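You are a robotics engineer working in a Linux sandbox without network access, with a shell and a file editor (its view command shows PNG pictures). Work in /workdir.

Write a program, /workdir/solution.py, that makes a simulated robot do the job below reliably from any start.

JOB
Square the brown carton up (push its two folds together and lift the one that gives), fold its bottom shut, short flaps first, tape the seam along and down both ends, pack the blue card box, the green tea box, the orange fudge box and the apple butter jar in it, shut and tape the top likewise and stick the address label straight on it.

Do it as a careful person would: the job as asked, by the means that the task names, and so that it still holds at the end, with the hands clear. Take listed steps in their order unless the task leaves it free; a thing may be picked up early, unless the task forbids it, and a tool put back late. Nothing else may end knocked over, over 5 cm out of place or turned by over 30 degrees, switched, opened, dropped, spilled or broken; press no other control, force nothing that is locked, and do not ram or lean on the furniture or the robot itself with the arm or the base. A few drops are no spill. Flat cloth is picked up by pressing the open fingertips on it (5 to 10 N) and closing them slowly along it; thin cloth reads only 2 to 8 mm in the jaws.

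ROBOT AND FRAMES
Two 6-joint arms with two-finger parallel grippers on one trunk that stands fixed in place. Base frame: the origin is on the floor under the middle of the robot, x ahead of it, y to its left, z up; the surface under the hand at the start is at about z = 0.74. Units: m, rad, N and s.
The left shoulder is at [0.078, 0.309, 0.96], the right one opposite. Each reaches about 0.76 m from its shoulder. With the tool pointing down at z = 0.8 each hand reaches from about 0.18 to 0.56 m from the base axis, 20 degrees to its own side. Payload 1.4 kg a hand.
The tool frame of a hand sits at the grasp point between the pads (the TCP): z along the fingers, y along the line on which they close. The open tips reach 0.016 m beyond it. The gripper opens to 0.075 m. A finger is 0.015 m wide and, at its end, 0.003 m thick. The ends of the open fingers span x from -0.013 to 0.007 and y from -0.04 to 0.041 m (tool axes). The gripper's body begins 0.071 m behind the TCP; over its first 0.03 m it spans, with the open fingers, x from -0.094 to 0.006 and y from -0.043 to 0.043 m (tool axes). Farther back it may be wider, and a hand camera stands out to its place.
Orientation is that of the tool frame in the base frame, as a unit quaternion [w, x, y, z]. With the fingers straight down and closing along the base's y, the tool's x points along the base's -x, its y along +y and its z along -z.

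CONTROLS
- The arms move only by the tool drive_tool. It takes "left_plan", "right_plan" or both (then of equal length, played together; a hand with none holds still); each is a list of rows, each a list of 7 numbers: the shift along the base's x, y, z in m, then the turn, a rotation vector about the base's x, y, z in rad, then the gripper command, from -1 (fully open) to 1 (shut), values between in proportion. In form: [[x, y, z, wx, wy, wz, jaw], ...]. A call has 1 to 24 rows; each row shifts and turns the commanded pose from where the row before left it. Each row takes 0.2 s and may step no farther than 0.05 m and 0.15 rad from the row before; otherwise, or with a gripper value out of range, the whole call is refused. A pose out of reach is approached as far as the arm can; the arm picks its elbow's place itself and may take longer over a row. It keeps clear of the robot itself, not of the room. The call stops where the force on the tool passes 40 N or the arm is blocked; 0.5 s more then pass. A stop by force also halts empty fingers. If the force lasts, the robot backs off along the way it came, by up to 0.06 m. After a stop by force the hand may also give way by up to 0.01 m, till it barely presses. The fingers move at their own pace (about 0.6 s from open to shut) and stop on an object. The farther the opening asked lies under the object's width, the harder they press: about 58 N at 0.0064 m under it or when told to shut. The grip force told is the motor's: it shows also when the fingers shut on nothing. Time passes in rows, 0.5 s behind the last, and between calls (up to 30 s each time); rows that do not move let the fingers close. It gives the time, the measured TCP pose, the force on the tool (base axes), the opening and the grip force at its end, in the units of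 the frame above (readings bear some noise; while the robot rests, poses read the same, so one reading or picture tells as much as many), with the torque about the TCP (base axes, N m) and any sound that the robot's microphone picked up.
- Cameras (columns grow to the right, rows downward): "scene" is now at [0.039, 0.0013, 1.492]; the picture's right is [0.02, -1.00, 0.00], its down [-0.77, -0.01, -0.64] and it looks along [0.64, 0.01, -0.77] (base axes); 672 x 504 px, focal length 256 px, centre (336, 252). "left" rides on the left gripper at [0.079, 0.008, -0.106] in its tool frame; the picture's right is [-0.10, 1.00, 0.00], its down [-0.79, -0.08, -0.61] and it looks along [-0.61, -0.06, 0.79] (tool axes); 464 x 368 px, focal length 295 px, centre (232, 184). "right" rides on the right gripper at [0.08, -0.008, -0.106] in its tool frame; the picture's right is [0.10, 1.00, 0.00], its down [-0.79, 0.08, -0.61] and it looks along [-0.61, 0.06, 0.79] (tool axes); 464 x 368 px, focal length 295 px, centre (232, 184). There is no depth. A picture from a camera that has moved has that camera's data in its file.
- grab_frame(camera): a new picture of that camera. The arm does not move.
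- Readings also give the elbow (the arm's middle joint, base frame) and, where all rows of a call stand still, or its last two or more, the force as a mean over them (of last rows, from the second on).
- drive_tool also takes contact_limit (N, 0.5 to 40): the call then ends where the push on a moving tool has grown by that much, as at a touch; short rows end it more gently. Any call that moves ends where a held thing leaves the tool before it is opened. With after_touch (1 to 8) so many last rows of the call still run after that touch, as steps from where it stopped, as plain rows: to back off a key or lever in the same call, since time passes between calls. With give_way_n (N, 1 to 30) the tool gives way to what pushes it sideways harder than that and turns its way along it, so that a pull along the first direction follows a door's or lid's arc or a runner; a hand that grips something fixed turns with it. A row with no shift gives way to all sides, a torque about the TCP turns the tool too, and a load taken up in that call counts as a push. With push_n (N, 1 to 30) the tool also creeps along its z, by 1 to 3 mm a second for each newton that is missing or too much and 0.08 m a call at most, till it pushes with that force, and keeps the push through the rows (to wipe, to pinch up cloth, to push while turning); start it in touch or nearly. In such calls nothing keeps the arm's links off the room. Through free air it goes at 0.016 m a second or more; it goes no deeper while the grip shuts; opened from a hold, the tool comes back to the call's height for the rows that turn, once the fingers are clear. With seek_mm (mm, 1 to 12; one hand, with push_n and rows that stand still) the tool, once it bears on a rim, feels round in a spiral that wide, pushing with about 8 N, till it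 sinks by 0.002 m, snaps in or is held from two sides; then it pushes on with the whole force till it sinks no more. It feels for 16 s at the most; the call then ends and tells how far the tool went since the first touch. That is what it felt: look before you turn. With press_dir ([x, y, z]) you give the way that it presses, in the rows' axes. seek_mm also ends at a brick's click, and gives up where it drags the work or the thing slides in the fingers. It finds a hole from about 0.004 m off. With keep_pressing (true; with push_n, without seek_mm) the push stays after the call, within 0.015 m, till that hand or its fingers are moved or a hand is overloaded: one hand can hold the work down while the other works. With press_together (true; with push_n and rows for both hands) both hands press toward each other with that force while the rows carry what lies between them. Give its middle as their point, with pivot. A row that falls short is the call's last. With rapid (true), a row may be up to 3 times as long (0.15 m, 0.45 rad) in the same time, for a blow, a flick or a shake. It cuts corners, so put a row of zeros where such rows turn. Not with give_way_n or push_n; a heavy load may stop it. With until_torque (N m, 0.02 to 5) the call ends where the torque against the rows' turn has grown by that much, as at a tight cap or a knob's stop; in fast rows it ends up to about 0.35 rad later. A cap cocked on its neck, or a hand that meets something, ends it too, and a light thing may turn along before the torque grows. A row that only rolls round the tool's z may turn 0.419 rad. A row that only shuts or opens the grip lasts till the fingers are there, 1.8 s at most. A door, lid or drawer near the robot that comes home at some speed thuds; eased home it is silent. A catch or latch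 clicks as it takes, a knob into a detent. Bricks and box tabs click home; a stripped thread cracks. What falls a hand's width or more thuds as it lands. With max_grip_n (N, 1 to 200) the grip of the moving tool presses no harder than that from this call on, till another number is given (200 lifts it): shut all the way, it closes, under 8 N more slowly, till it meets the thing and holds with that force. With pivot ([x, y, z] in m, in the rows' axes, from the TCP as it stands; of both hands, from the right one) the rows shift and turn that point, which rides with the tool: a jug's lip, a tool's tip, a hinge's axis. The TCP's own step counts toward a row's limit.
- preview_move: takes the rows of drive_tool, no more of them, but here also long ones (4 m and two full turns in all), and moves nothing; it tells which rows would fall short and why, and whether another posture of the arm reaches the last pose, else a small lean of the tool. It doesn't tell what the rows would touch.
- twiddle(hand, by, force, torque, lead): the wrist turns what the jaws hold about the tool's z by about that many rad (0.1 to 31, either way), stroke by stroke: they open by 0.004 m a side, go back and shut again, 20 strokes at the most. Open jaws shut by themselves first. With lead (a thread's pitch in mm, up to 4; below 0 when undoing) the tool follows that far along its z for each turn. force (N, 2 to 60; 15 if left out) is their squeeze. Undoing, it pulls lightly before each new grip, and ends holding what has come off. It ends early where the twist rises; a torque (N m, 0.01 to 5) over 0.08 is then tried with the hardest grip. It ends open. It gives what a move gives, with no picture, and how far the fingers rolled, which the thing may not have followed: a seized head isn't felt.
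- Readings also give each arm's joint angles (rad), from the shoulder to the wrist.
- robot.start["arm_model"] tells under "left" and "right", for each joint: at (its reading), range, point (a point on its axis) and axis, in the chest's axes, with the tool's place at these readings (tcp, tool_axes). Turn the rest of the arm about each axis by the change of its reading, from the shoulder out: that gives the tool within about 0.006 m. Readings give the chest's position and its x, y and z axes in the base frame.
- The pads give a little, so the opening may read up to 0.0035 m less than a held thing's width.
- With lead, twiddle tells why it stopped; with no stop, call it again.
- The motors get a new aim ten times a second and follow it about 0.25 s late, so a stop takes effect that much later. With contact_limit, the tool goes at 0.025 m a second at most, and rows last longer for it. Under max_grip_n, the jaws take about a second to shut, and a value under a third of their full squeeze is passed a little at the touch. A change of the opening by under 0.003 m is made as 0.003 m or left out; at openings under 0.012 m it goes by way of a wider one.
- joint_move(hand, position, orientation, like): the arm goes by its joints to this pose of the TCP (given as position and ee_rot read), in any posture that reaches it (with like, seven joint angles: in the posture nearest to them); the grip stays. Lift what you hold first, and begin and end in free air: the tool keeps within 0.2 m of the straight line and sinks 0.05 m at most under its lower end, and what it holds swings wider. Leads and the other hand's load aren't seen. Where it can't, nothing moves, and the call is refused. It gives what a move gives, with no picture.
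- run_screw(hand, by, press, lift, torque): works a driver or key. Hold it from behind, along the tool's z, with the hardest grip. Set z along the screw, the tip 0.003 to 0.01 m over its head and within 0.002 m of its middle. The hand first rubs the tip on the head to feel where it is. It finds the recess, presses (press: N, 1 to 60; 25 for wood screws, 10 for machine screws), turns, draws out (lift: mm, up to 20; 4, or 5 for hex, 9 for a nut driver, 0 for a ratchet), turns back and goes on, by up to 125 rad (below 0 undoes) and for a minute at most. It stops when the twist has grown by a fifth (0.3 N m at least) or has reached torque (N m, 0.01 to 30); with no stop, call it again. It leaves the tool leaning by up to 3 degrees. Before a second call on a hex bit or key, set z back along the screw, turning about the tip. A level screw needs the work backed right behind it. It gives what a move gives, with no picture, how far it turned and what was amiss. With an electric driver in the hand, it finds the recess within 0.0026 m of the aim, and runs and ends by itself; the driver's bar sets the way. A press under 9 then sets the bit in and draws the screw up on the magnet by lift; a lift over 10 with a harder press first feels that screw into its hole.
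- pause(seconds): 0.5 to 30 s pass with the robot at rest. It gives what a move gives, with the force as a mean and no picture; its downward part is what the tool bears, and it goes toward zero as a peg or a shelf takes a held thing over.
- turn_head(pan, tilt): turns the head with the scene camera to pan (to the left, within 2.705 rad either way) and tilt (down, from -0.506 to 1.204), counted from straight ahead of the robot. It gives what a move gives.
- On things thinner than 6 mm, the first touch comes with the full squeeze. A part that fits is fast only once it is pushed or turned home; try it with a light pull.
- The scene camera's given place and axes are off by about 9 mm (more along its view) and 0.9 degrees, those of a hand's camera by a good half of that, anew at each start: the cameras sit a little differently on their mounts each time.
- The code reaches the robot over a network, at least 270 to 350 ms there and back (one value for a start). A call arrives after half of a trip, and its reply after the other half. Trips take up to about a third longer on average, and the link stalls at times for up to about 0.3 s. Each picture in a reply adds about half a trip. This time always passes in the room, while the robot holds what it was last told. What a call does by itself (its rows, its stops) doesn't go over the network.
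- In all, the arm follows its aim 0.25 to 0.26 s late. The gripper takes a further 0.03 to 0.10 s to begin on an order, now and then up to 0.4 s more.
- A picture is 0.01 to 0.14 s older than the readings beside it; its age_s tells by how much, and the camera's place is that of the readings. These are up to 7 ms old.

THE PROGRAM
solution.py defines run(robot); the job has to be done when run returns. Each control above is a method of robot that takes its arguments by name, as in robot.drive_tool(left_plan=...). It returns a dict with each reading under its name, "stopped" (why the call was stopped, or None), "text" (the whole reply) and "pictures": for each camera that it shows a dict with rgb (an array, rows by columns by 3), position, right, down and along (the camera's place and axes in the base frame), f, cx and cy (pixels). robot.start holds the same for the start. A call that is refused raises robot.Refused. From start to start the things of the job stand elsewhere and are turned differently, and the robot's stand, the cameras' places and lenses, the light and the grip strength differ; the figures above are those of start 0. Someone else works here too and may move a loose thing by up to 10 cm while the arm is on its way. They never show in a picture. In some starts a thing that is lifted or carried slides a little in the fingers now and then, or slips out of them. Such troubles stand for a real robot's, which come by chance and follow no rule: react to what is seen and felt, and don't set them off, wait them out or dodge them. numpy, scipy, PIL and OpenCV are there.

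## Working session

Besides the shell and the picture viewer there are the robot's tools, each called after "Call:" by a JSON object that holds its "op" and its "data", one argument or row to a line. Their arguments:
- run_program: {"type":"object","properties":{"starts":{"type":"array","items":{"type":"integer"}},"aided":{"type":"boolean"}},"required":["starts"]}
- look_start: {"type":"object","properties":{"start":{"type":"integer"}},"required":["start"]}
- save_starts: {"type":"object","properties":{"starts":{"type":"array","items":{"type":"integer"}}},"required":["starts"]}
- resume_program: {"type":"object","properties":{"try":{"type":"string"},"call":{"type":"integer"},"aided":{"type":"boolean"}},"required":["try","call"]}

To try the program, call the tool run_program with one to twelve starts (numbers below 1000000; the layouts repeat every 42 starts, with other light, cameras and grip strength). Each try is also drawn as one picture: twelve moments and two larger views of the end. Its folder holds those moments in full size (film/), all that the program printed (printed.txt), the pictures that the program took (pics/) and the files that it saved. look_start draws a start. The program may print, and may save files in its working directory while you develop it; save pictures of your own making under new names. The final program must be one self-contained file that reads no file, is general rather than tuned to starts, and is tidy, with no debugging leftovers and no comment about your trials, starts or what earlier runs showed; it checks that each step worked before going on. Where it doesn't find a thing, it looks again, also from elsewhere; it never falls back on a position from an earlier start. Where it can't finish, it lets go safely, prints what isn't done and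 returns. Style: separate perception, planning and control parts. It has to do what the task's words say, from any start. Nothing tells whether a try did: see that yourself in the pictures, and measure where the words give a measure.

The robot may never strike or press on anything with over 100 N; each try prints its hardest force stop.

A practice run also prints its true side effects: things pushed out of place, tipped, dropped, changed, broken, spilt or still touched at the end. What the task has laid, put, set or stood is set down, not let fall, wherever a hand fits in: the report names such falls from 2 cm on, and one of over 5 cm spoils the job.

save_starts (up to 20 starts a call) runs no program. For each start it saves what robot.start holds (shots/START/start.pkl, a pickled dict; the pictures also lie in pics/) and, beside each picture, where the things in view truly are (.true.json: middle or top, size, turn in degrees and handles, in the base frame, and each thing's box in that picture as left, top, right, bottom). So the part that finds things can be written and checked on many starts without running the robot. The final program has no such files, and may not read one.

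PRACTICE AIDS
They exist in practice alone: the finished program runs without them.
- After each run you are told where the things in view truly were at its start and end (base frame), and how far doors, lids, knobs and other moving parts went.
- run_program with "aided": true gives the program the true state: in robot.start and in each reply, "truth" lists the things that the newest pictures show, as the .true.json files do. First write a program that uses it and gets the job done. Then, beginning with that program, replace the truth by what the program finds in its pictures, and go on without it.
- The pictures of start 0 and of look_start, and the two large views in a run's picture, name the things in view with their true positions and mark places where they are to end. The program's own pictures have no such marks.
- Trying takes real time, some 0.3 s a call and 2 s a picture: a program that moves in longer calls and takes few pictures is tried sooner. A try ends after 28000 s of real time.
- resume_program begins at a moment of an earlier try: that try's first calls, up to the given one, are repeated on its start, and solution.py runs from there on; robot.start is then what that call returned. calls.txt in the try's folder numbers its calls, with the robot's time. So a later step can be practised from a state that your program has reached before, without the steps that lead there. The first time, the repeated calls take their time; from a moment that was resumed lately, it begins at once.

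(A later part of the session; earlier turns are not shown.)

```bash
cd /workdir && (OMP_NUM_THREADS=1 python t_places.py $(seq 1 2 41) > pl_a.txt 2>&1 &) ; (OMP_NUM_THREADS=1 python t_places.py $(seq 2 2 40) > pl_b.txt 2>&1 &) ; sed -n 1,330p src/80_job.py
```

```text
# ======================================================================================
# The job
# ======================================================================================

class Job:
    """The steps of the job. Each looks, acts and checks, and can be begun again after a setback."""

    TRIES = 8
    SQUARE = 83                         # the least angle between the walls that will do
    GOODS_GRIP, LABEL_GRIP = 12, 20
    HALF_FOLDED = 25                    # the angle guessed for a flap that has got away from the finger
    ROOMY, MOST_PUSH = 0.64, 0.036      # how far off the leaflet should stand, and how far it may be pushed

    def __init__(self, robot):
        self.driver = Driver(robot)
        self.eye = Eye(self.driver)
        self.scene = self.first_scene = self.places = None
        self.wall_taped = False                 # the right wall, where the strip begins, can't be seen
        self.sprung = {}                        # angles to which the flaps go back if the hands let go
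        self.carried = {}                       # for a hand: what it carries, and the paths to put that back

    def steps(self):
        return {'check the arms against the camera': self.calibrate,
                'find the things': self.survey,
                'make room': self.make_room,
                'square the carton': self.square,
                'stand it bottom up': lambda: self.stand(self.places.upturned),
                'lay the tape gun ready': self.ready_gun,
                'fold the bottom shut': lambda: self.fold(self.places.upturned),
                'tape the bottom': self.tape,
                'lay it on its side': self.tumble,
                'stand it upright': lambda: self.stand(self.places.upright),
                **{f'pack the {name}': lambda name=name: self.pack(name) for name in STOWAGE},
                'fold the top shut': lambda: self.fold(self.places.upright),
                'tape the top': self.tape,
                'stick the label on': self.label,
                'put the tape gun back': self.return_gun}

    def run(self):
        names = list(self.steps())
        for name, step in self.steps().items():
            if not self.attempt(name, step):
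                print('Not done: ' + '; '.join(names[names.index(name):]) + '.')
                return
        self.park()
        print('The carton is packed, taped and labelled.')

    def attempt(self, name, step):
        """Try a step till it works. After a shortfall it is planned with more distance from the robot."""
        caution = 0
        for _ in range(self.TRIES):
            LEFT.caution = RIGHT.caution = caution
            try:
                step()
                return True
            except Setback as setback:
                print(f'Trying to {name}: {setback}.')
                caution = caution + 0.005 if isinstance(setback, Shortfall) else 0
                LEFT.caution = RIGHT.caution = 0
                self.recover()
        return False

    def recover(self):
        """Put down what the hands hold, let go and get clear."""
        if self.sprung:
            self.sprung, self.scene.carton = {}, replace(self.scene.carton, **self.sprung)
        for action in (self.let_go, self.back_off, self.put_down, self.park):
            for arm in ARMS:
                try:
                    action(arm)
                except Setback as setback:
                    print(f'Getting the {arm.name} hand clear: {setback}.')

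    def let_go(self, arm):
        """Stop pushing, and open jaws that pinch something which is not being carried."""
        driver = self.driver
        driver.relax(arm)
        if arm in self.carried and not self.holds(arm, self.carried[arm][0]):
            lost = self.carried.pop(arm)[0]
            driver.unload(arm)
            if isinstance(lost, Good):
                self.scene.goods[lost.name] = lost.fallen()
        if arm not in self.carried and driver.key[arm].gaps[0] == 0 and driver.gap(arm) > 0.001:
            driver.grip(arm, min(driver.gap(arm) + 0.03, OPEN))

    def back_off(self, arm):
        driver = self.driver
        if not driver.is_parked(arm):
            driver.follow(plan_retreat(driver.here(arm), self.room().beside(driver.here(other(arm)))), step=0.015)

    def room(self, *without):
        carried = [thing for thing, _, _ in self.carried.values()]
        return self.scene.room(*without, *carried) if self.scene else UNKNOWN_ROOM

    def park(self, *arms):
        for arm in arms or (RIGHT, LEFT):
            if not self.driver.is_parked(arm):
                self.go(posture(arm, Arm.PARKED))

    def go(self, *paths):
        for path in paths:
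            self.driver.travel(path, self.room())

    def look(self, *shapes, **free):
        """Find the carton with the arms out of the way."""
        self.park()
        return self.eye.carton(shapes or [self.scene.carton], **free)

    def calibrate(self):
        self.park()
        self.eye.calibrate()

    def survey(self):
        self.scene = self.eye.survey()
        self.first_scene = replace(self.scene)

    # ---- Carrying ----

    def holds(self, arm, thing):
        return abs(self.driver.gap(arm) - thing.width) < 0.008

    def straddle(self, thing, take):
        """Bring the open jaws round a thing. They are centred on a good partly by the hand's camera."""
        driver, arm, closing = self.driver, take.arm, take.turns[-1][:, 1] * (1, 1, 0)
        is_good = isinstance(thing, Good)
        self.go(take)
        off = np.clip(self.eye.confirm(thing, arm if is_good else None) @ closing, -0.012, 0.012)
        for aside in 0.5 * is_good * off + np.copysign(0.006, off) * V(0, 1, -1):
            driver.follow(take.shifted(aside * closing), step=0.012, every=4, steer=[arm], guard=0.03)
            if length(driver.error(arm)) < 0.014:
                driver.settle(arm)
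            if length(driver.error(arm)) < 0.009:
                return
            driver.relax(arm)
        raise Setback(f'a finger has landed on the {thing.name}')

    def pick_up(self, thing, take, lift, force):
        driver, arm = self.driver, take.arm
        self.straddle(thing, take)
        for _ in range(3):              # a thing that is met askew takes time to turn square
            if driver.grip(arm, 0, force) < thing.width + 0.003:
                break
        if not self.holds(arm, thing):
            if isinstance(thing, Good) and self.holds(arm, thing.rolled()):
                self.scene.goods[thing.name] = thing.rolled()
            raise Setback(f'the {thing.name} is not in the jaws as it should be')
        self.carried[arm] = thing, lift[:1] + replace(take[-1:], gaps=0, held=lift.held), take[::-1]
        driver.relax(arm)
        if isinstance(thing, Gun):
            driver.load[arm] = Gun.WEIGHT, driver.pose(arm).local(thing.frame.place(Gun.CENTRE))
        driver.follow(lift)
        if not self.holds(arm, thing):
            raise Setback(f'the {thing.name} has slipped')

    def put_down(self, arm, *paths):
        """Set down what a hand carries, at the end of the given way or else where it was taken."""
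        driver = self.driver
        if arm not in self.carried:
            return
        thing, *back = self.carried[arm]
        lower, leave = paths or back
        if length(driver.where(arm, NIL) - lower.tcp()[0]) > 0.03:
            self.go(lower)
        driver.follow(lower.shifted(0.004 * UP), step=0.012, every=4, steer=[arm], guard=0.03 * isinstance(thing, Good))
        driver.settle(arm, within=0.012)        # this presses a gun flat that has tipped in the jaws
        driver.follow(replace(lower[-1:], pushes=downward(4)), step=0.004)
        driver.unload(arm)
        driver.relax(arm)
        del self.carried[arm]
        driver.grip(arm, leave.gaps[0])
        driver.follow(leave[1:], step=0.015)

    def move(self, good, target, plan):
        take, lift, lower, leave = plan
        self.pick_up(good, take, lift, self.GOODS_GRIP)
        self.go(lower)
        self.put_down(take.arm, lower, leave)
        self.scene.goods[good.name] = target
        self.park()
        self.scene.goods[good.name] = self.eye.thing(target)

    def slide_gun(self, target):
        driver, scene = self.driver, self.scene
        self.park()
        gun = scene.gun = self.eye.thing(scene.gun)
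        if gun.is_near(target, 0.02, 6):
            return
        take, slide, leave = plan_gun_slide(gun, target, self.room(gun))
        self.straddle(gun, take)
        driver.grip(RIGHT, 0)
        if not self.holds(RIGHT, gun):
            driver.grip(RIGHT, GUN_GAP)
            raise Setback('the tape gun is not in the jaws')
        driver.follow(slide, step=0.012, every=6, steer=[RIGHT])
        driver.relax(RIGHT)
        driver.grip(RIGHT, GUN_GAP)
        driver.follow(leave[1:])
        scene.gun = target
        self.park()
        gun = scene.gun = self.eye.thing(target)
        if not gun.is_near(target, 0.03, 12):
            raise Setback('the tape gun is not at its place')

    def return_gun(self):
        self.slide_gun(plan_gun_return(self.scene.gun, self.first_scene.gun, self.room(self.scene.gun)))

    def clear(self, needed, *but):
        """Move the goods that stand where space is needed or where the hands will not get at them later."""
        scene, goods, carton = self.scene, self.scene.goods, self.places.upright
        for name in sorted(goods, key=lambda name: -goods[name].y):
            good = goods[name]
            if good not in but and (in_the_way(good, needed) or not is_feasible(plan_fetching, good, scene, carton)):
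                self.park()
                good = goods[name] = self.search(good)
                self.move(good, *plan_clearing(good, scene, needed, carton))

    def push_leaflet(self):
        """Push the leaflet back by a little, if that is worth it and can be done."""
        driver, scene = self.driver, self.scene
        self.park()
        scene.leaflet, scene.brown_print = self.eye.leaflet(scene.table)
        leaflet, room = scene.leaflet, self.room(scene.leaflet)
        distance = min(self.ROOMY, self.first_scene.leaflet.x + self.MOST_PUSH) - leaflet.x
        if distance < 0.01 or not is_feasible(plan_push, leaflet, distance, room):
            return
        meet, push = plan_push(leaflet, distance, room)
        self.go(meet)
        driver.follow(meet)
        driver.settle(meet.arm)
        driver.follow(push[:1], step=0.005, every=3, steer=[meet.arm], guard=0.03)
        driver.relax(meet.arm)
        driver.follow(push[1:])
        self.park()
        scene.leaflet, scene.brown_print = self.eye.leaflet(scene.table)

    def make_room(self):
        scene = self.scene
        if not self.places:
            self.push_leaflet()
            self.places = choose_places(scene)
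        self.clear(self.places.needed)
        self.look()
        scene.gun = self.eye.thing(scene.gun, self.eye.latest)
        try:
            target = plan_gun_clearing(scene, self.places)
        except Setback:                         # the carton may lie in the gun's way
            self.place_flat(scene.carton)
            target = plan_gun_clearing(scene, self.places)
        if target is not scene.gun:
            self.slide_gun(target)

    def ready_gun(self):
        """Bring the gun to where it can be taken up, and draw it nearer first if its handle is too far off."""
        driver, scene = self.driver, self.scene
        for _ in range(3):
            self.park()
            gun = scene.gun = self.eye.thing(scene.gun)
            with suppress(Setback):
                target = plan_gun_parking(scene, self.places.sealing, self.places.upturned)
                break
            behind, pull = plan_gun_pull(gun, self.room(gun))
            self.go(behind)
            self.eye.confirm(gun)
            driver.follow(behind, step=0.012, every=4, steer=[RIGHT], guard=0.02)
            driver.follow(pull, step=0.008)
        else:
            raise Setback('the tape gun is out of reach')
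        if target is not gun:
            self.slide_gun(target)

    # ---- Erecting ----

    def drag(self, flat, paths):
        """Slide the flat carton under the fingertips."""
        driver, arms = self.driver, [path.arm for path in paths]
        self.go(*paths)
        self.eye.confirm(flat)
        driver.follow(*[path[:2] for path in paths], step=0.015, every=3, steer=arms)
        driver.follow(*[path[2:-2] for path in paths], step=0.008, every=3, press=arms)
        driver.follow(*[path[[-3] * 3] for path in paths], every=1, press=arms)
        driver.relax(*arms)
        driver.follow(*[path[-1:] for path in paths])

    def place_flat(self, flat):
        """Bring the carton to its place for squaring, as far as can be, and tell where it has got to."""
        for _ in range(3):
            target = replace(self.places.flat, shear=flat.shear)
            if flat.shear > 40:
                break
            if flat.is_near(target, 0.018, 5):
                if is_feasible(plan_squaring, flat, self.room(flat)):
                    break
                x, y, _ = flat.toward(target, 1.5).origin       # the soft arms swallow part of a short drag
                target = replace(target, x=x, y=y)
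            try:
                plan = plan_drag(flat, target, self.room(flat))
            except Setback:
                break
            self.drag(flat, plan.paths)
            flat = self.look(target, flat)
        return flat

    def look_opened(self):
        """Find the lying carton, however far it has opened."""
        carton = self.look(*[replace(self.scene.carton, shear=shear) for shear in (2, 45, 90)], shear=4)
        if carton.shear < 6:
            carton = self.scene.carton = replace(carton, shear=2)
        return carton

    def pin(self, flat, land, nudge, pin, leave):
        """Feel for the table, then for the ledge by which the lower flap juts out, and press on that.

        Tell by how much the ledge is off the planned one.
        """
        driver, amends = self.driver, NIL
        for _ in range(4):
            driver.follow(land[:2], step=0.01, every=3, steer=[LEFT])
            driver.follow(land[2:], step=0.003)
            table = driver.where(LEFT)[2]
            shift = amends + (table - TABLE_Z + 0.0005) * UP
            driver.follow(nudge[:1].shifted(shift), step=0.004)
            driver.follow(nudge[1:].shifted(shift), step=0.004, every=1, steer=[LEFT])
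            shift = shift - driver.error(LEFT) * (1, 1, 0)
            driver.follow(pin.shifted(shift), step=0.004)
            layers = round((driver.where(LEFT)[2] - table) / (Carton.CARD + 0.0004) + 0.15)
            if layers == 1:
                return shift
            amends = amends + (flat.frame.along(0.006, 0, 0.002) if layers < 1 else -0.002 * UP)
            driver.relax(LEFT)
            driver.follow(leave[:2].shifted(shift), step=0.01)
```

```bash
cd /workdir && sed -n 330,700p src/80_job.py
```

```text
            driver.follow(leave[:2].shifted(shift), step=0.01)
        raise Setback('the fingertip does not find the lower flap')

    def square(self):
        driver = self.driver
        flat = self.place_flat(self.look_opened() if self.scene.carton.shear > 2 else self.look())
        if flat.shear > self.SQUARE:
            return
        land, nudge, pin, leave, meet, arc, back = plan_squaring(flat, self.room(flat))
        self.go(land, meet)
        self.eye.confirm(flat)
        pinned = self.pin(flat, land, nudge, pin, leave)
        along, across = flat.frame.axes.T[:2]
        ahead = (NUDGE + pinned @ along) * along
        driver.follow(meet[:3].shifted(ahead), step=0.01, every=3, steer=[RIGHT])
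        driver.follow(meet[3:].shifted(ahead), step=0.003)
        slid = 0.002 - driver.error(RIGHT) @ across
        if slid > 0.024:
            raise Setback('the carton slides away')
        self.scene.carton = replace(flat, shear=90)
        driver.bear(arc.shifted(ahead + slid * across), guard=0.035, keep=1)
        driver.pause(15)
        driver.relax(RIGHT)
        driver.follow(back.shifted(ahead + slid * across))
        driver.relax(LEFT)
        driver.follow(leave.shifted(pinned), step=0.01)
        if self.look_opened().shear < self.SQUARE:
            raise Setback('the carton is not square')

    def stand(self, target):
        driver, tube = self.driver, self.look()
        enter, hook, pinch, carry, land, leave = plan_raising(tube, target, self.room(tube))
        self.go(enter)
        self.eye.confirm(tube)
        driver.follow(enter, step=0.012, every=3, steer=[LEFT], guard=0.015)
        driver.follow(hook, step=0.015)
        driver.follow(pinch)
        driver.grip(LEFT, 0)
        driver.follow(carry, step=0.015, every=6, steer=[LEFT], guard=0.04)
        driver.follow(land, step=0.008, every=5, steer=[LEFT], guard=0.04)
        driver.relax(LEFT)
        driver.grip(LEFT, OPEN)
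        driver.follow(leave, step=0.015)
        self.scene.carton = replace(target, shear=tube.shear)
        if not self.look(self.scene.carton, tube, **({} if tube.tail_shut else dict(shear=2))).standing:
            raise Setback('the carton does not stand')

    def clamp(self, plan):
        """Take the carton by its ends through a plan's moves."""
        driver = self.driver
        clamps, moves, releases = (plan.paths[i::3] for i in range(3))
        self.go(*clamps)
        self.eye.confirm(self.scene.carton)
        driver.follow(*[path[:2] for path in clamps], step=0.015)
        driver.settle(*ARMS)
        driver.follow(*[path[2:] for path in clamps], step=0.006)
        driver.follow(*moves, step=0.008)
        driver.follow(*releases, step=0.01)

    def tumble(self):
        carton = self.look()
        target, _ = plan_turning(carton, self.places.upright, self.scene.table, self.room(carton))
        self.clamp(plan_tumble(carton, target, self.room(carton)))
        self.scene.carton = target
        if self.look(target, carton).standing:
            raise Setback('the carton has not gone over')

    # ---- Sealing ----

    def steady(self, target):
        """Hold the open carton at its place with the right hand; tell the way to let go of it."""
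        driver, carton = self.driver, self.scene.carton
        target = replace(carton, x=target.x, y=target.y, yaw=target.yaw)
        take, slide, turn, leave = plan_steadying(carton, target, self.room(carton))
        self.go(take)
        self.eye.confirm(carton)
        driver.follow(take, step=0.012, every=3, steer=[RIGHT], guard=0.015)
        driver.settle(RIGHT)
        if not 0.001 < driver.grip(RIGHT, 0) < 0.007:
            raise Setback('the flap is not in the jaws')
        driver.follow(slide, step=0.01, every=6, steer=[RIGHT])
        driver.follow(turn, step=0.012, every=4, steer=[RIGHT])
        self.sprung['right'] = 20
        self.eye.carton([steadied(target)])
        return leave

    def folded(self, **sprung):
        self.sprung.update(sprung)
        self.scene.carton = replace(self.scene.carton, **dict.fromkeys(sprung, 90))

    def bend(self, name, path):
        """Push a flap over; if that fails, it is left part way."""
        self.sprung[name] = self.HALF_FOLDED
        self.driver.bear(path)

    def fold_short_flaps(self, place):
        """The left hand is left holding its flap down; the right one stays down by itself."""
        driver, scene = self.driver, self.scene
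        let_go = self.steady(place) if scene.carton.left < 45 else None
        left_in, left_fold, left_hold, right_in, right_fold, overbend, right_out = plan_short_flaps(
            scene.carton, self.room(scene.carton), driver.here(RIGHT))
        self.go(left_in)
        driver.follow(left_in, step=0.015)
        driver.settle(LEFT, within=0.002)
        self.bend('left', left_fold)
        self.folded(left=66)
        driver.follow(left_hold, step=0.004, guard=0.03)
        if let_go:
            driver.relax(RIGHT)
            driver.follow(let_go, step=0.008)
        if scene.carton.right < 90:
            self.go(right_in)
            driver.follow(right_in, step=0.015)
            self.bend('right', right_fold)
            driver.follow(overbend, step=0.014, every=1, steer=[RIGHT], guard=0.035)
            driver.settle(RIGHT, within=0.004, tries=3)
            driver.pause(8)
            self.folded(right=90)
            driver.relax(RIGHT)
            driver.follow(right_out)
            self.park(RIGHT)
        self.eye.carton([scene.carton])

    def fold_near_flap(self, way_in, fold):
        self.go(way_in)
        self.eye.confirm(self.scene.carton)
        self.driver.follow(way_in, step=0.015)
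        self.bend('near', fold)
        self.folded(left=90, near=SPRUNG)

    def crease_near_flap(self):
        driver, carton = self.driver, self.scene.carton
        way_in, fold, _, way_out = plan_near_flap(carton, self.room(carton), driver.here(LEFT))
        self.fold_near_flap(way_in, fold)
        driver.relax(RIGHT)
        driver.follow(way_out)
        self.scene.carton = replace(self.scene.carton, near=SPRUNG)
        self.park(RIGHT)
        self.eye.carton([self.scene.carton])

    def fold_long_flaps(self):
        """The left hand is left holding both down."""
        driver, carton = self.driver, self.scene.carton
        near_in, near_fold, near_hold, near_out, far_in, far_fold, hold = plan_long_flaps(
            carton, self.room(carton), driver.here(LEFT))
        if driver.is_parked(LEFT):
            self.go(far_in)
        self.fold_near_flap(near_in, near_fold)
        driver.follow(near_hold, step=0.004, every=2, press=[RIGHT])
        driver.relax(LEFT)
        driver.follow(far_in, step=0.012, every=3, steer=[LEFT])
        self.bend('far', far_fold)
        self.folded(far=SPRUNG)
        driver.follow(hold, step=0.004, every=2, press=[LEFT], guard=0.025)
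        driver.relax(RIGHT)
        driver.follow(near_out)

    def fold(self, place):
        carton, self.wall_taped = self.scene.carton, False
        carton = self.look(*[replace(carton, **{name: angle}) for name in SHUT for angle in (0, self.HALF_FOLDED, 50)
                             if getattr(carton, name) == self.HALF_FOLDED])
        if carton.near < 45:
            self.fold_short_flaps(place)
            self.crease_near_flap()
        self.fold_long_flaps()
        self.check_shut()

    def check_shut(self):
        self.park(RIGHT)
        if not is_shut(self.eye.view(), self.scene.carton):
            self.sprung['far'] = self.HALF_FOLDED
            raise Setback('the far flap is not down')

    def hold_flaps(self, carton):
        """Press the folded flaps down again."""
        driver = self.driver
        hold, = plan_holding(carton, self.room(carton))
        self.go(hold)
        self.eye.confirm(carton)
        driver.follow(hold[:2], step=0.012)
        driver.settle(LEFT)
        driver.follow(hold[2:], step=0.005)
        self.folded(near=SPRUNG, far=SPRUNG)
        driver.follow(hold[[-1] * 2], every=1, press=[LEFT])
        self.check_shut()

    def is_sealed(self):
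        scene = self.scene
        shut = replace(self.look(scene.carton, replace(scene.carton, **SHUT)), **SHUT)
        if self.wall_taped and is_taped(self.eye.latest, shut):
            scene.carton = shut
        return scene.carton is shut

    def tape(self):
        driver, scene = self.driver, self.scene
        if not self.sprung:
            self.ready_gun()
            if scene.carton.far < 45:
                self.fold(scene.carton)
            elif self.is_sealed():
                return
            else:
                self.hold_flaps(scene.carton)
        view = self.eye.view()
        carton, gun = self.eye.carton([scene.carton], view), self.eye.thing(scene.gun, view)
        scene.gun = gun
        take, lift = plan_gun_lift(gun, self.room(gun))
        room = self.room(gun, carton)
        showing = plan_taping(carton, GUN_GRASP, room).paths[0]
        self.pick_up(gun, take, lift, 200)
        self.go(showing)
        self.roll_tape(plan_taping(carton, self.eye.gun_grasp(view), room))
        self.put_down(RIGHT)
        if not self.is_sealed():
            raise Setback('the tape has not stuck all the way')

    def roll(self, path, **options):
        steering = {'press' if path.pushes.any() else 'steer': [RIGHT]}
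        self.driver.follow(path, step=0.007, every=2, **steering, **options)

    def roll_wall(self, path, **options):
        """Lest the carton slide, the left hand bears down harder and takes up half of the push."""
        driver, hold = self.driver, self.driver.key[LEFT]
        driver.follow(replace(hold, pushes=downward(24) - path.pushes[0] / 2))
        driver.heard.clear()
        self.roll(path, **options)
        driver.relax(RIGHT)
        driver.follow(hold)

    def begin_strip(self, start, touch, wall):
        """Roll up the right wall till the tape is heard to stick; it rips off the roll as it does.

        Tell how far off its path the roller has met the wall, and how far the carton has slid since.
        """
        driver, inward, rips = self.driver, self.scene.carton.frame.axes[:, 1], 0
        for harder, enough in ((1, 2), (1.25, 2), (1.5, 1)):
            driver.follow(start, step=0.012, every=3, steer=[RIGHT])
            driver.follow(touch, every=1, press=[RIGHT])
            felt = driver.felt(RIGHT)
            self.roll_wall(replace(wall, pushes=harder * wall.pushes).shifted(felt))
            slid = max(0, (driver.where(RIGHT, wall.spot) - wall.points[-1] - felt) @ inward - 0.005) * inward
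            rips += driver.heard['rip'] - driver.heard['snap']
            if rips >= enough or length(slid) > 0.01:
                break
        self.wall_taped |= rips > 0
        return felt, slid

    def roll_tape(self, plan):
        """Lay one strip. The roller feels for the first wall and the top, since the gun is long and the wrist soft."""
        driver = self.driver
        approach, touch, wall, corner, first, second, over, down, leave, press = plan
        driver.follow(approach, step=0.012, every=3, steer=[RIGHT])
        self.eye.confirm(self.scene.carton)
        felt, slid = self.begin_strip(approach[-1:], touch, wall)
        felt, press = felt + slid, press.shifted(slid)
        self.scene.carton = replace(self.scene.carton, x=self.scene.carton.x + slid[0], y=self.scene.carton.y + slid[1])
        self.roll(corner.shifted(felt))
        self.roll(first.shifted(felt), guard=0.035)
        self.sprung = {}
        driver.relax(LEFT)
        self.back_off(LEFT)
        self.go(press)
        driver.follow(press, step=0.008)
        self.roll(second.shifted(felt), guard=0.035)
        felt = felt + driver.felt(RIGHT)
        self.roll(over.shifted(felt))
        self.roll_wall(down.shifted(felt), until='snap')
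        driver.follow(leave.shifted(slid), step=0.015)
        driver.relax(LEFT)
        driver.follow(press[:1])

    # ---- Packing and labelling ----

    def peek(self, thing):
        """A view from close above a thing's place, by the right hand's camera."""
        self.go(*plan_peek(thing.frame.origin, self.room()))
        view = self.eye.hand_view(RIGHT)
        self.park(RIGHT)
        return view

    def search(self, good):
        """Where a good is on the table; it may be hard to see, or have rolled over."""
        for shape, look in itertools.product((good, good.rolled()), (self.eye.view, lambda: self.peek(good))):
            with suppress(Setback):
                return self.eye.thing(shape, look())
        raise Setback(f'the {good.name} is not to be seen')

    def locate(self, good):
        """Where a good is on the table, or None if it is in the carton."""
        try:
            return self.search(good)
        except Setback:
            if not is_packed(self.peek(self.scene.carton), good, self.scene.carton):
                raise

    def fetch(self, good):
        """Bring a good to where the right hand can take it, and tell where it has got to."""
        try:
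            passing = plan_passing(good, self.scene)
        except Setback:
            self.clear(stage(self.scene.table), good)
            passing = plan_passing(good, self.scene)
        self.move(good, *passing)
        return self.scene.goods[good.name]

    def pack(self, name):
        scene, carton = self.scene, self.look()
        good = scene.goods[name] = self.locate(scene.goods[name])
        if good:
            try:
                plan = plan_packing(good, carton, self.room(good, carton))
            except Setback:
                good = self.fetch(good)
                plan = plan_packing(good, carton, self.room(good, carton))
            take, lift, way_in, way_out = plan
            self.pick_up(good, take, lift, self.GOODS_GRIP)
            self.go(way_in)
            self.eye.confirm(carton)
            self.put_down(RIGHT, way_in, way_out)
            if not (isinstance(good, FallenJar) or is_packed(self.eye.hand_view(RIGHT), good, carton)):
                raise Setback(f'the {name} is not in the carton')
        del scene.goods[name]

    def lay_label(self, carton):
        driver, scene = self.driver, self.scene
        feeder = scene.feeder = self.eye.thing(scene.feeder)
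        loaded = top_light(self.eye.latest, feeder)
        if loaded < 0.6:
            raise Setback('the label is not to be seen')
        take, draw, lay, leave, dab = plan_labelling(feeder, carton, self.room(feeder, carton))
        self.go(take)
        self.eye.confirm(feeder)
        self.eye.confirm(carton)
        driver.follow(take[:2])
        driver.settle(LEFT)
        driver.follow(take[2:], step=0.008, every=2, steer=[LEFT], guard=0.015)
        driver.grip(LEFT, 0, self.LABEL_GRIP)
        driver.follow(draw, step=0.01)
        self.go(lay)
        if top_light(self.eye.view(), feeder) > 0.85 * loaded:
            raise Setback('the label has stayed on the feeder')
        driver.follow(lay, step=0.008, every=2, steer=[LEFT])
        self.go(dab)
        driver.follow(dab[:4], step=0.008)
        driver.grip(LEFT, leave.gaps[0])
        driver.follow(leave, step=0.01)
        driver.follow(dab[4:], step=0.01)

    def label(self):
        carton = self.look()
        if not find_label(self.eye.latest, carton):
            self.lay_label(carton)
            carton = self.look()
        label = find_label(self.eye.latest, carton)
        if not label:
            raise Setback('the label is not on the carton')
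        dabs, = plan_smoothing(label, carton, self.room(carton))
        self.go(dabs)
        self.eye.confirm(carton)
        self.driver.follow(dabs, step=0.012)
        if abs(label.yaw - carton.yaw) > 8:
            print('The label is not quite straight.')


def run(robot):
    Job(robot).run()
```

```bash
cd /workdir && sleep 420; sort -n pl_a.txt pl_b.txt | cut -c1-130
```

```text
 1 Pr L640,204 c2 46 -17   0 | 44 -11  38 | 47 -11  38      g1 q2 55 -61  20 clear aL pack BGOA 17s
 2  L638,263 c3 47 -14  -7 | 44 -11  38 | 47 -11  38 stay q3 g2 58 -58  20 clear  pack BGOA 16s
 3  L680,197 c7 48 -19  11 | 44 -11  38 | 47 -11  38 stay g1 q7 55 -66  20 clear gLbL pack BgOA 22s
 4  L685,227 c5 45 -15   5 | 44 -11  38 | 47 -11  38      q5 g2 58 -58  20 clear aL pack bGOA 17s
 5  L764,178 c2 46 -17   0 | 44 -11  38 | 47 -11  38      g1 q2 63 -53  30 clear  pack BGOA 17s
 6 Pr L638,203 c5 42 -27  -8 | 45 -21  34 | 45 -21  34 stay g1 q5 55 -66  20 clear aLbL pack BGOa 71s
 7  L642,242 c2 46 -17   0 | 44 -11  38 | 47 -11  38      g1 q3 58 -58  20 clear aL pack BGOA 18s
 8 Pr L640,229 c5 45 -17   0 | 44 -11  38 | 47 -11  38      q5 g2 58 -63  20 clear bLaLgL pack bGOA 20s
 9 Pr L640,210 c2 46 -17   0 | 44 -11  38 | 47 -11  38      g1 q2 55 -61  20 clear aL pack BGOA 18s
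10  L727,194 c7 47 -27   0 | 44 -11  38 | 47 -13  38 stay q7 g2 58 -66  20 clear gLaLbL pack bGOA 24s
11 Pr L640,190 c2 46 -17   0 | 44 -11  38 | 47 -11  38      g1 q2 55 -61  20 clear aL pack bGOA 18s
12  L669,234 c3 46 -17   5 | 44 -11  38 | 47 -11  38      q3 g2 58 -66  20 clear gLaLbR pack bGOA 18s
13  L635,270 c9 41 -29  -6 | 44 -17  34 | 47 -13  38 stay q9 g2 58 -66  20 clear gLaLbL pack BGOA 33s
14 Pr L640,234 c8 44 -19   5 | 44 -11  38 | 48 -13  38      g1 q8 55 -66  20 clear  pack bGOA 23s
15  L730,191 c4 45 -17  -5 | 44 -11  38 | 47 -11  38      q4 g2 60 -61  20 clear bLaL pack bGOA 18s
16  L722,194 c3 45 -15   5 | 44 -11  38 | 47 -13  38      g1 q3 63 -56  30 clear  pack bGOA 17s
17 Pr L568,256  !! {'there is no room to move the thing': 355, 'the right hand has no reach for the move': 83, 'the left hand has 
18  L755,215 c2 49 -19   0 | 45 -15  34 | 47 -15  34      q2 g2 58 -66  20 clear oLgLbLaL pack BGOA 24s
19  L677,191 c2 45 -17   3 | 44 -11  38 | 47 -11  38 stay g1 q2 58 -63  20 clear aL pack BGOA 17s
20  L761,169 c2 46 -17   0 | 44 -11  38 | 47 -13  38      g1 q2 60 -63  20 clear bLaR pack BGOA 19s
21 Pr L640,194 c2 46 -17   0 | 44 -11  38 | 47 -11  38      g1 q2 50 -63  20 clear aLbL pack BGOa 21s
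22 Pr L640,180 c2 46 -17   0 | 44 -11  38 | 47 -11  38      g1 q3 60 -53  30 clear  pack BGOA 18s
23  L677,190 c5 48 -19   0 | 44 -11  38 | 47 -13  38      q5 g2 53 -71  10 clear gLoLbL pack BgOA 20s
24  L656,208 c4 45 -17  -5 | 44 -11  38 | 47 -13  38      q4 g2 58 -63  20 clear aL pack bgOA 19s
25 Pr L631,196 c3 45 -17   0 | 44 -11  38 | 47 -11  38      g1 q3 58 -53  30 clear  pack bGOA 18s
26  L789,183 c2 49 -19   0 | 45 -11  38 | 47 -15  34      q2 g2 60 -63  20 clear gLaR pack BGOA 21s
27 Pr L622,207 c3 45 -17   0 | 44 -11  38 | 47 -11  38      g1 q3 55 -58  30 clear oL pack BGoa 19s
28  L671,207 c3 45 -17   0 | 44 -11  38 | 47 -11  38      g1 q3 60 -53  30 clear aL pack bGOA 16s
29 Pr L608,211 c3 44 -15  -5 | 44 -11  38 | 45 -13  34      g1 q3 50 -53  40 clear aL pack bGOA 20s
30  L644,219 c2 46 -17   0 | 44 -11  38 | 47 -11  38      g1 q3 60 -53  30 clear oL pack bGOA 16s
31 Pr L601,217 c5 43 -17   0 | 44 -11  38 | 45 -13  34      g1 q5 55 -58  20 clear  pack bGOA 18s
32  L733,194 c3 45 -13  -5 | 44 -11  38 | 47 -13  38      q3 g2 65 -53  30 clear aRbL pack BGOA 17s
33  L642,230 c2 46 -17   0 | 44 -11  38 | 47 -11  38      q3 g2 55 -61  20 clear aLoL pack bGOA 17s
34  L695,188 c5 45 -17  -5 | 44 -11  38 | 47 -11  38      g1 q5 53 -58  20 clear aL pack bGOA 19s
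35 Pr L640,201 c2 46 -17   0 | 44 -11  38 | 47 -11  38      g1 q3 60 -53  30 clear aL pack BGOA 17s
36 Pr L588,208  !! {'there is no room to move the thing': 355, 'the right hand has no reach for the move': 83, 'the left hand has 
37  L649,215 c3 45 -15   5 | 44 -11  38 | 47 -11  38      q3 g2 58 -63  20 clear bRaR pack bGOA 17s
38  L759,179 c2 45 -17  -5 | 44 -11  38 | 47 -13  38      g1 q2 60 -61  20 clear bL*aL pack BGOA 17s
39  L703,181 c3 45 -17   0 | 44 -11  38 | 47 -11  38      g1 q3 60 -56  30 clear aL pack BGOA 17s
41  L669,202 c5 45 -23 -10 | 44 -11  38 | 47 -13  38      q5 g2 58 -66  20 clear gLoLbL pack bGOA 30s
```

```bash
cd /workdir && python - <<'E'
from ed import *
sub('65',"""        plan_raising(replace(carton, x=0.45, y=min(-0.21, carton.y - 0.07), yaw=0, standing=False), carton, room)
""","""        lying = replace(carton, x=0.45, y=min(-0.21, carton.y - 0.07), yaw=0, standing=False)
        plan_raising(lying, carton, scene.room(scene.leaflet, *loose))
""")
E
python build.py; (OMP_NUM_THREADS=1 timeout 500 python t_places.py 6 40 &) ; OMP_NUM_THREADS=1 timeout 500 python t_places.py 17 36 29 31; sleep 5
```

```text
17 Pr L568,256 c9 40 -17  -5 | 42 -13  34 | 42  -9  34      q9 g2 55 -63  20 clear  pack BGOA 35s
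36 Pr L588,208 c7 42 -15   0 | 42 -13  34 | 44 -11  34      g1 q7 58 -53  40 clear aLbL pack BGOa 25s
 6 Pr L638,203 c5 42 -27  -8 | 45 -21  34 | 45 -21  34 stay g1 q5 55 -66  20 clear aLbL pack BGOa 67s
29 Pr L608,211 c3 44 -15  -5 | 44 -11  38 | 45 -13  34      g1 q3 50 -53  40 clear aL pack bGOA 18s
40 Pr L640,232 c5 45 -19  -5 | 44 -11  38 | 47 -13  38      q5 g2 58 -63  20 clear aL pack bGOA 23s
31 Pr L601,217 c5 43 -17   0 | 44 -11  38 | 45 -13  34      g1 q5 55 -58  20 clear  pack bGOA 18s
```

```bash
cd /workdir && cp -r src src_110 && python build.py e_job.py ORACLE=False TRIES=8
```

```text
(no output)
```

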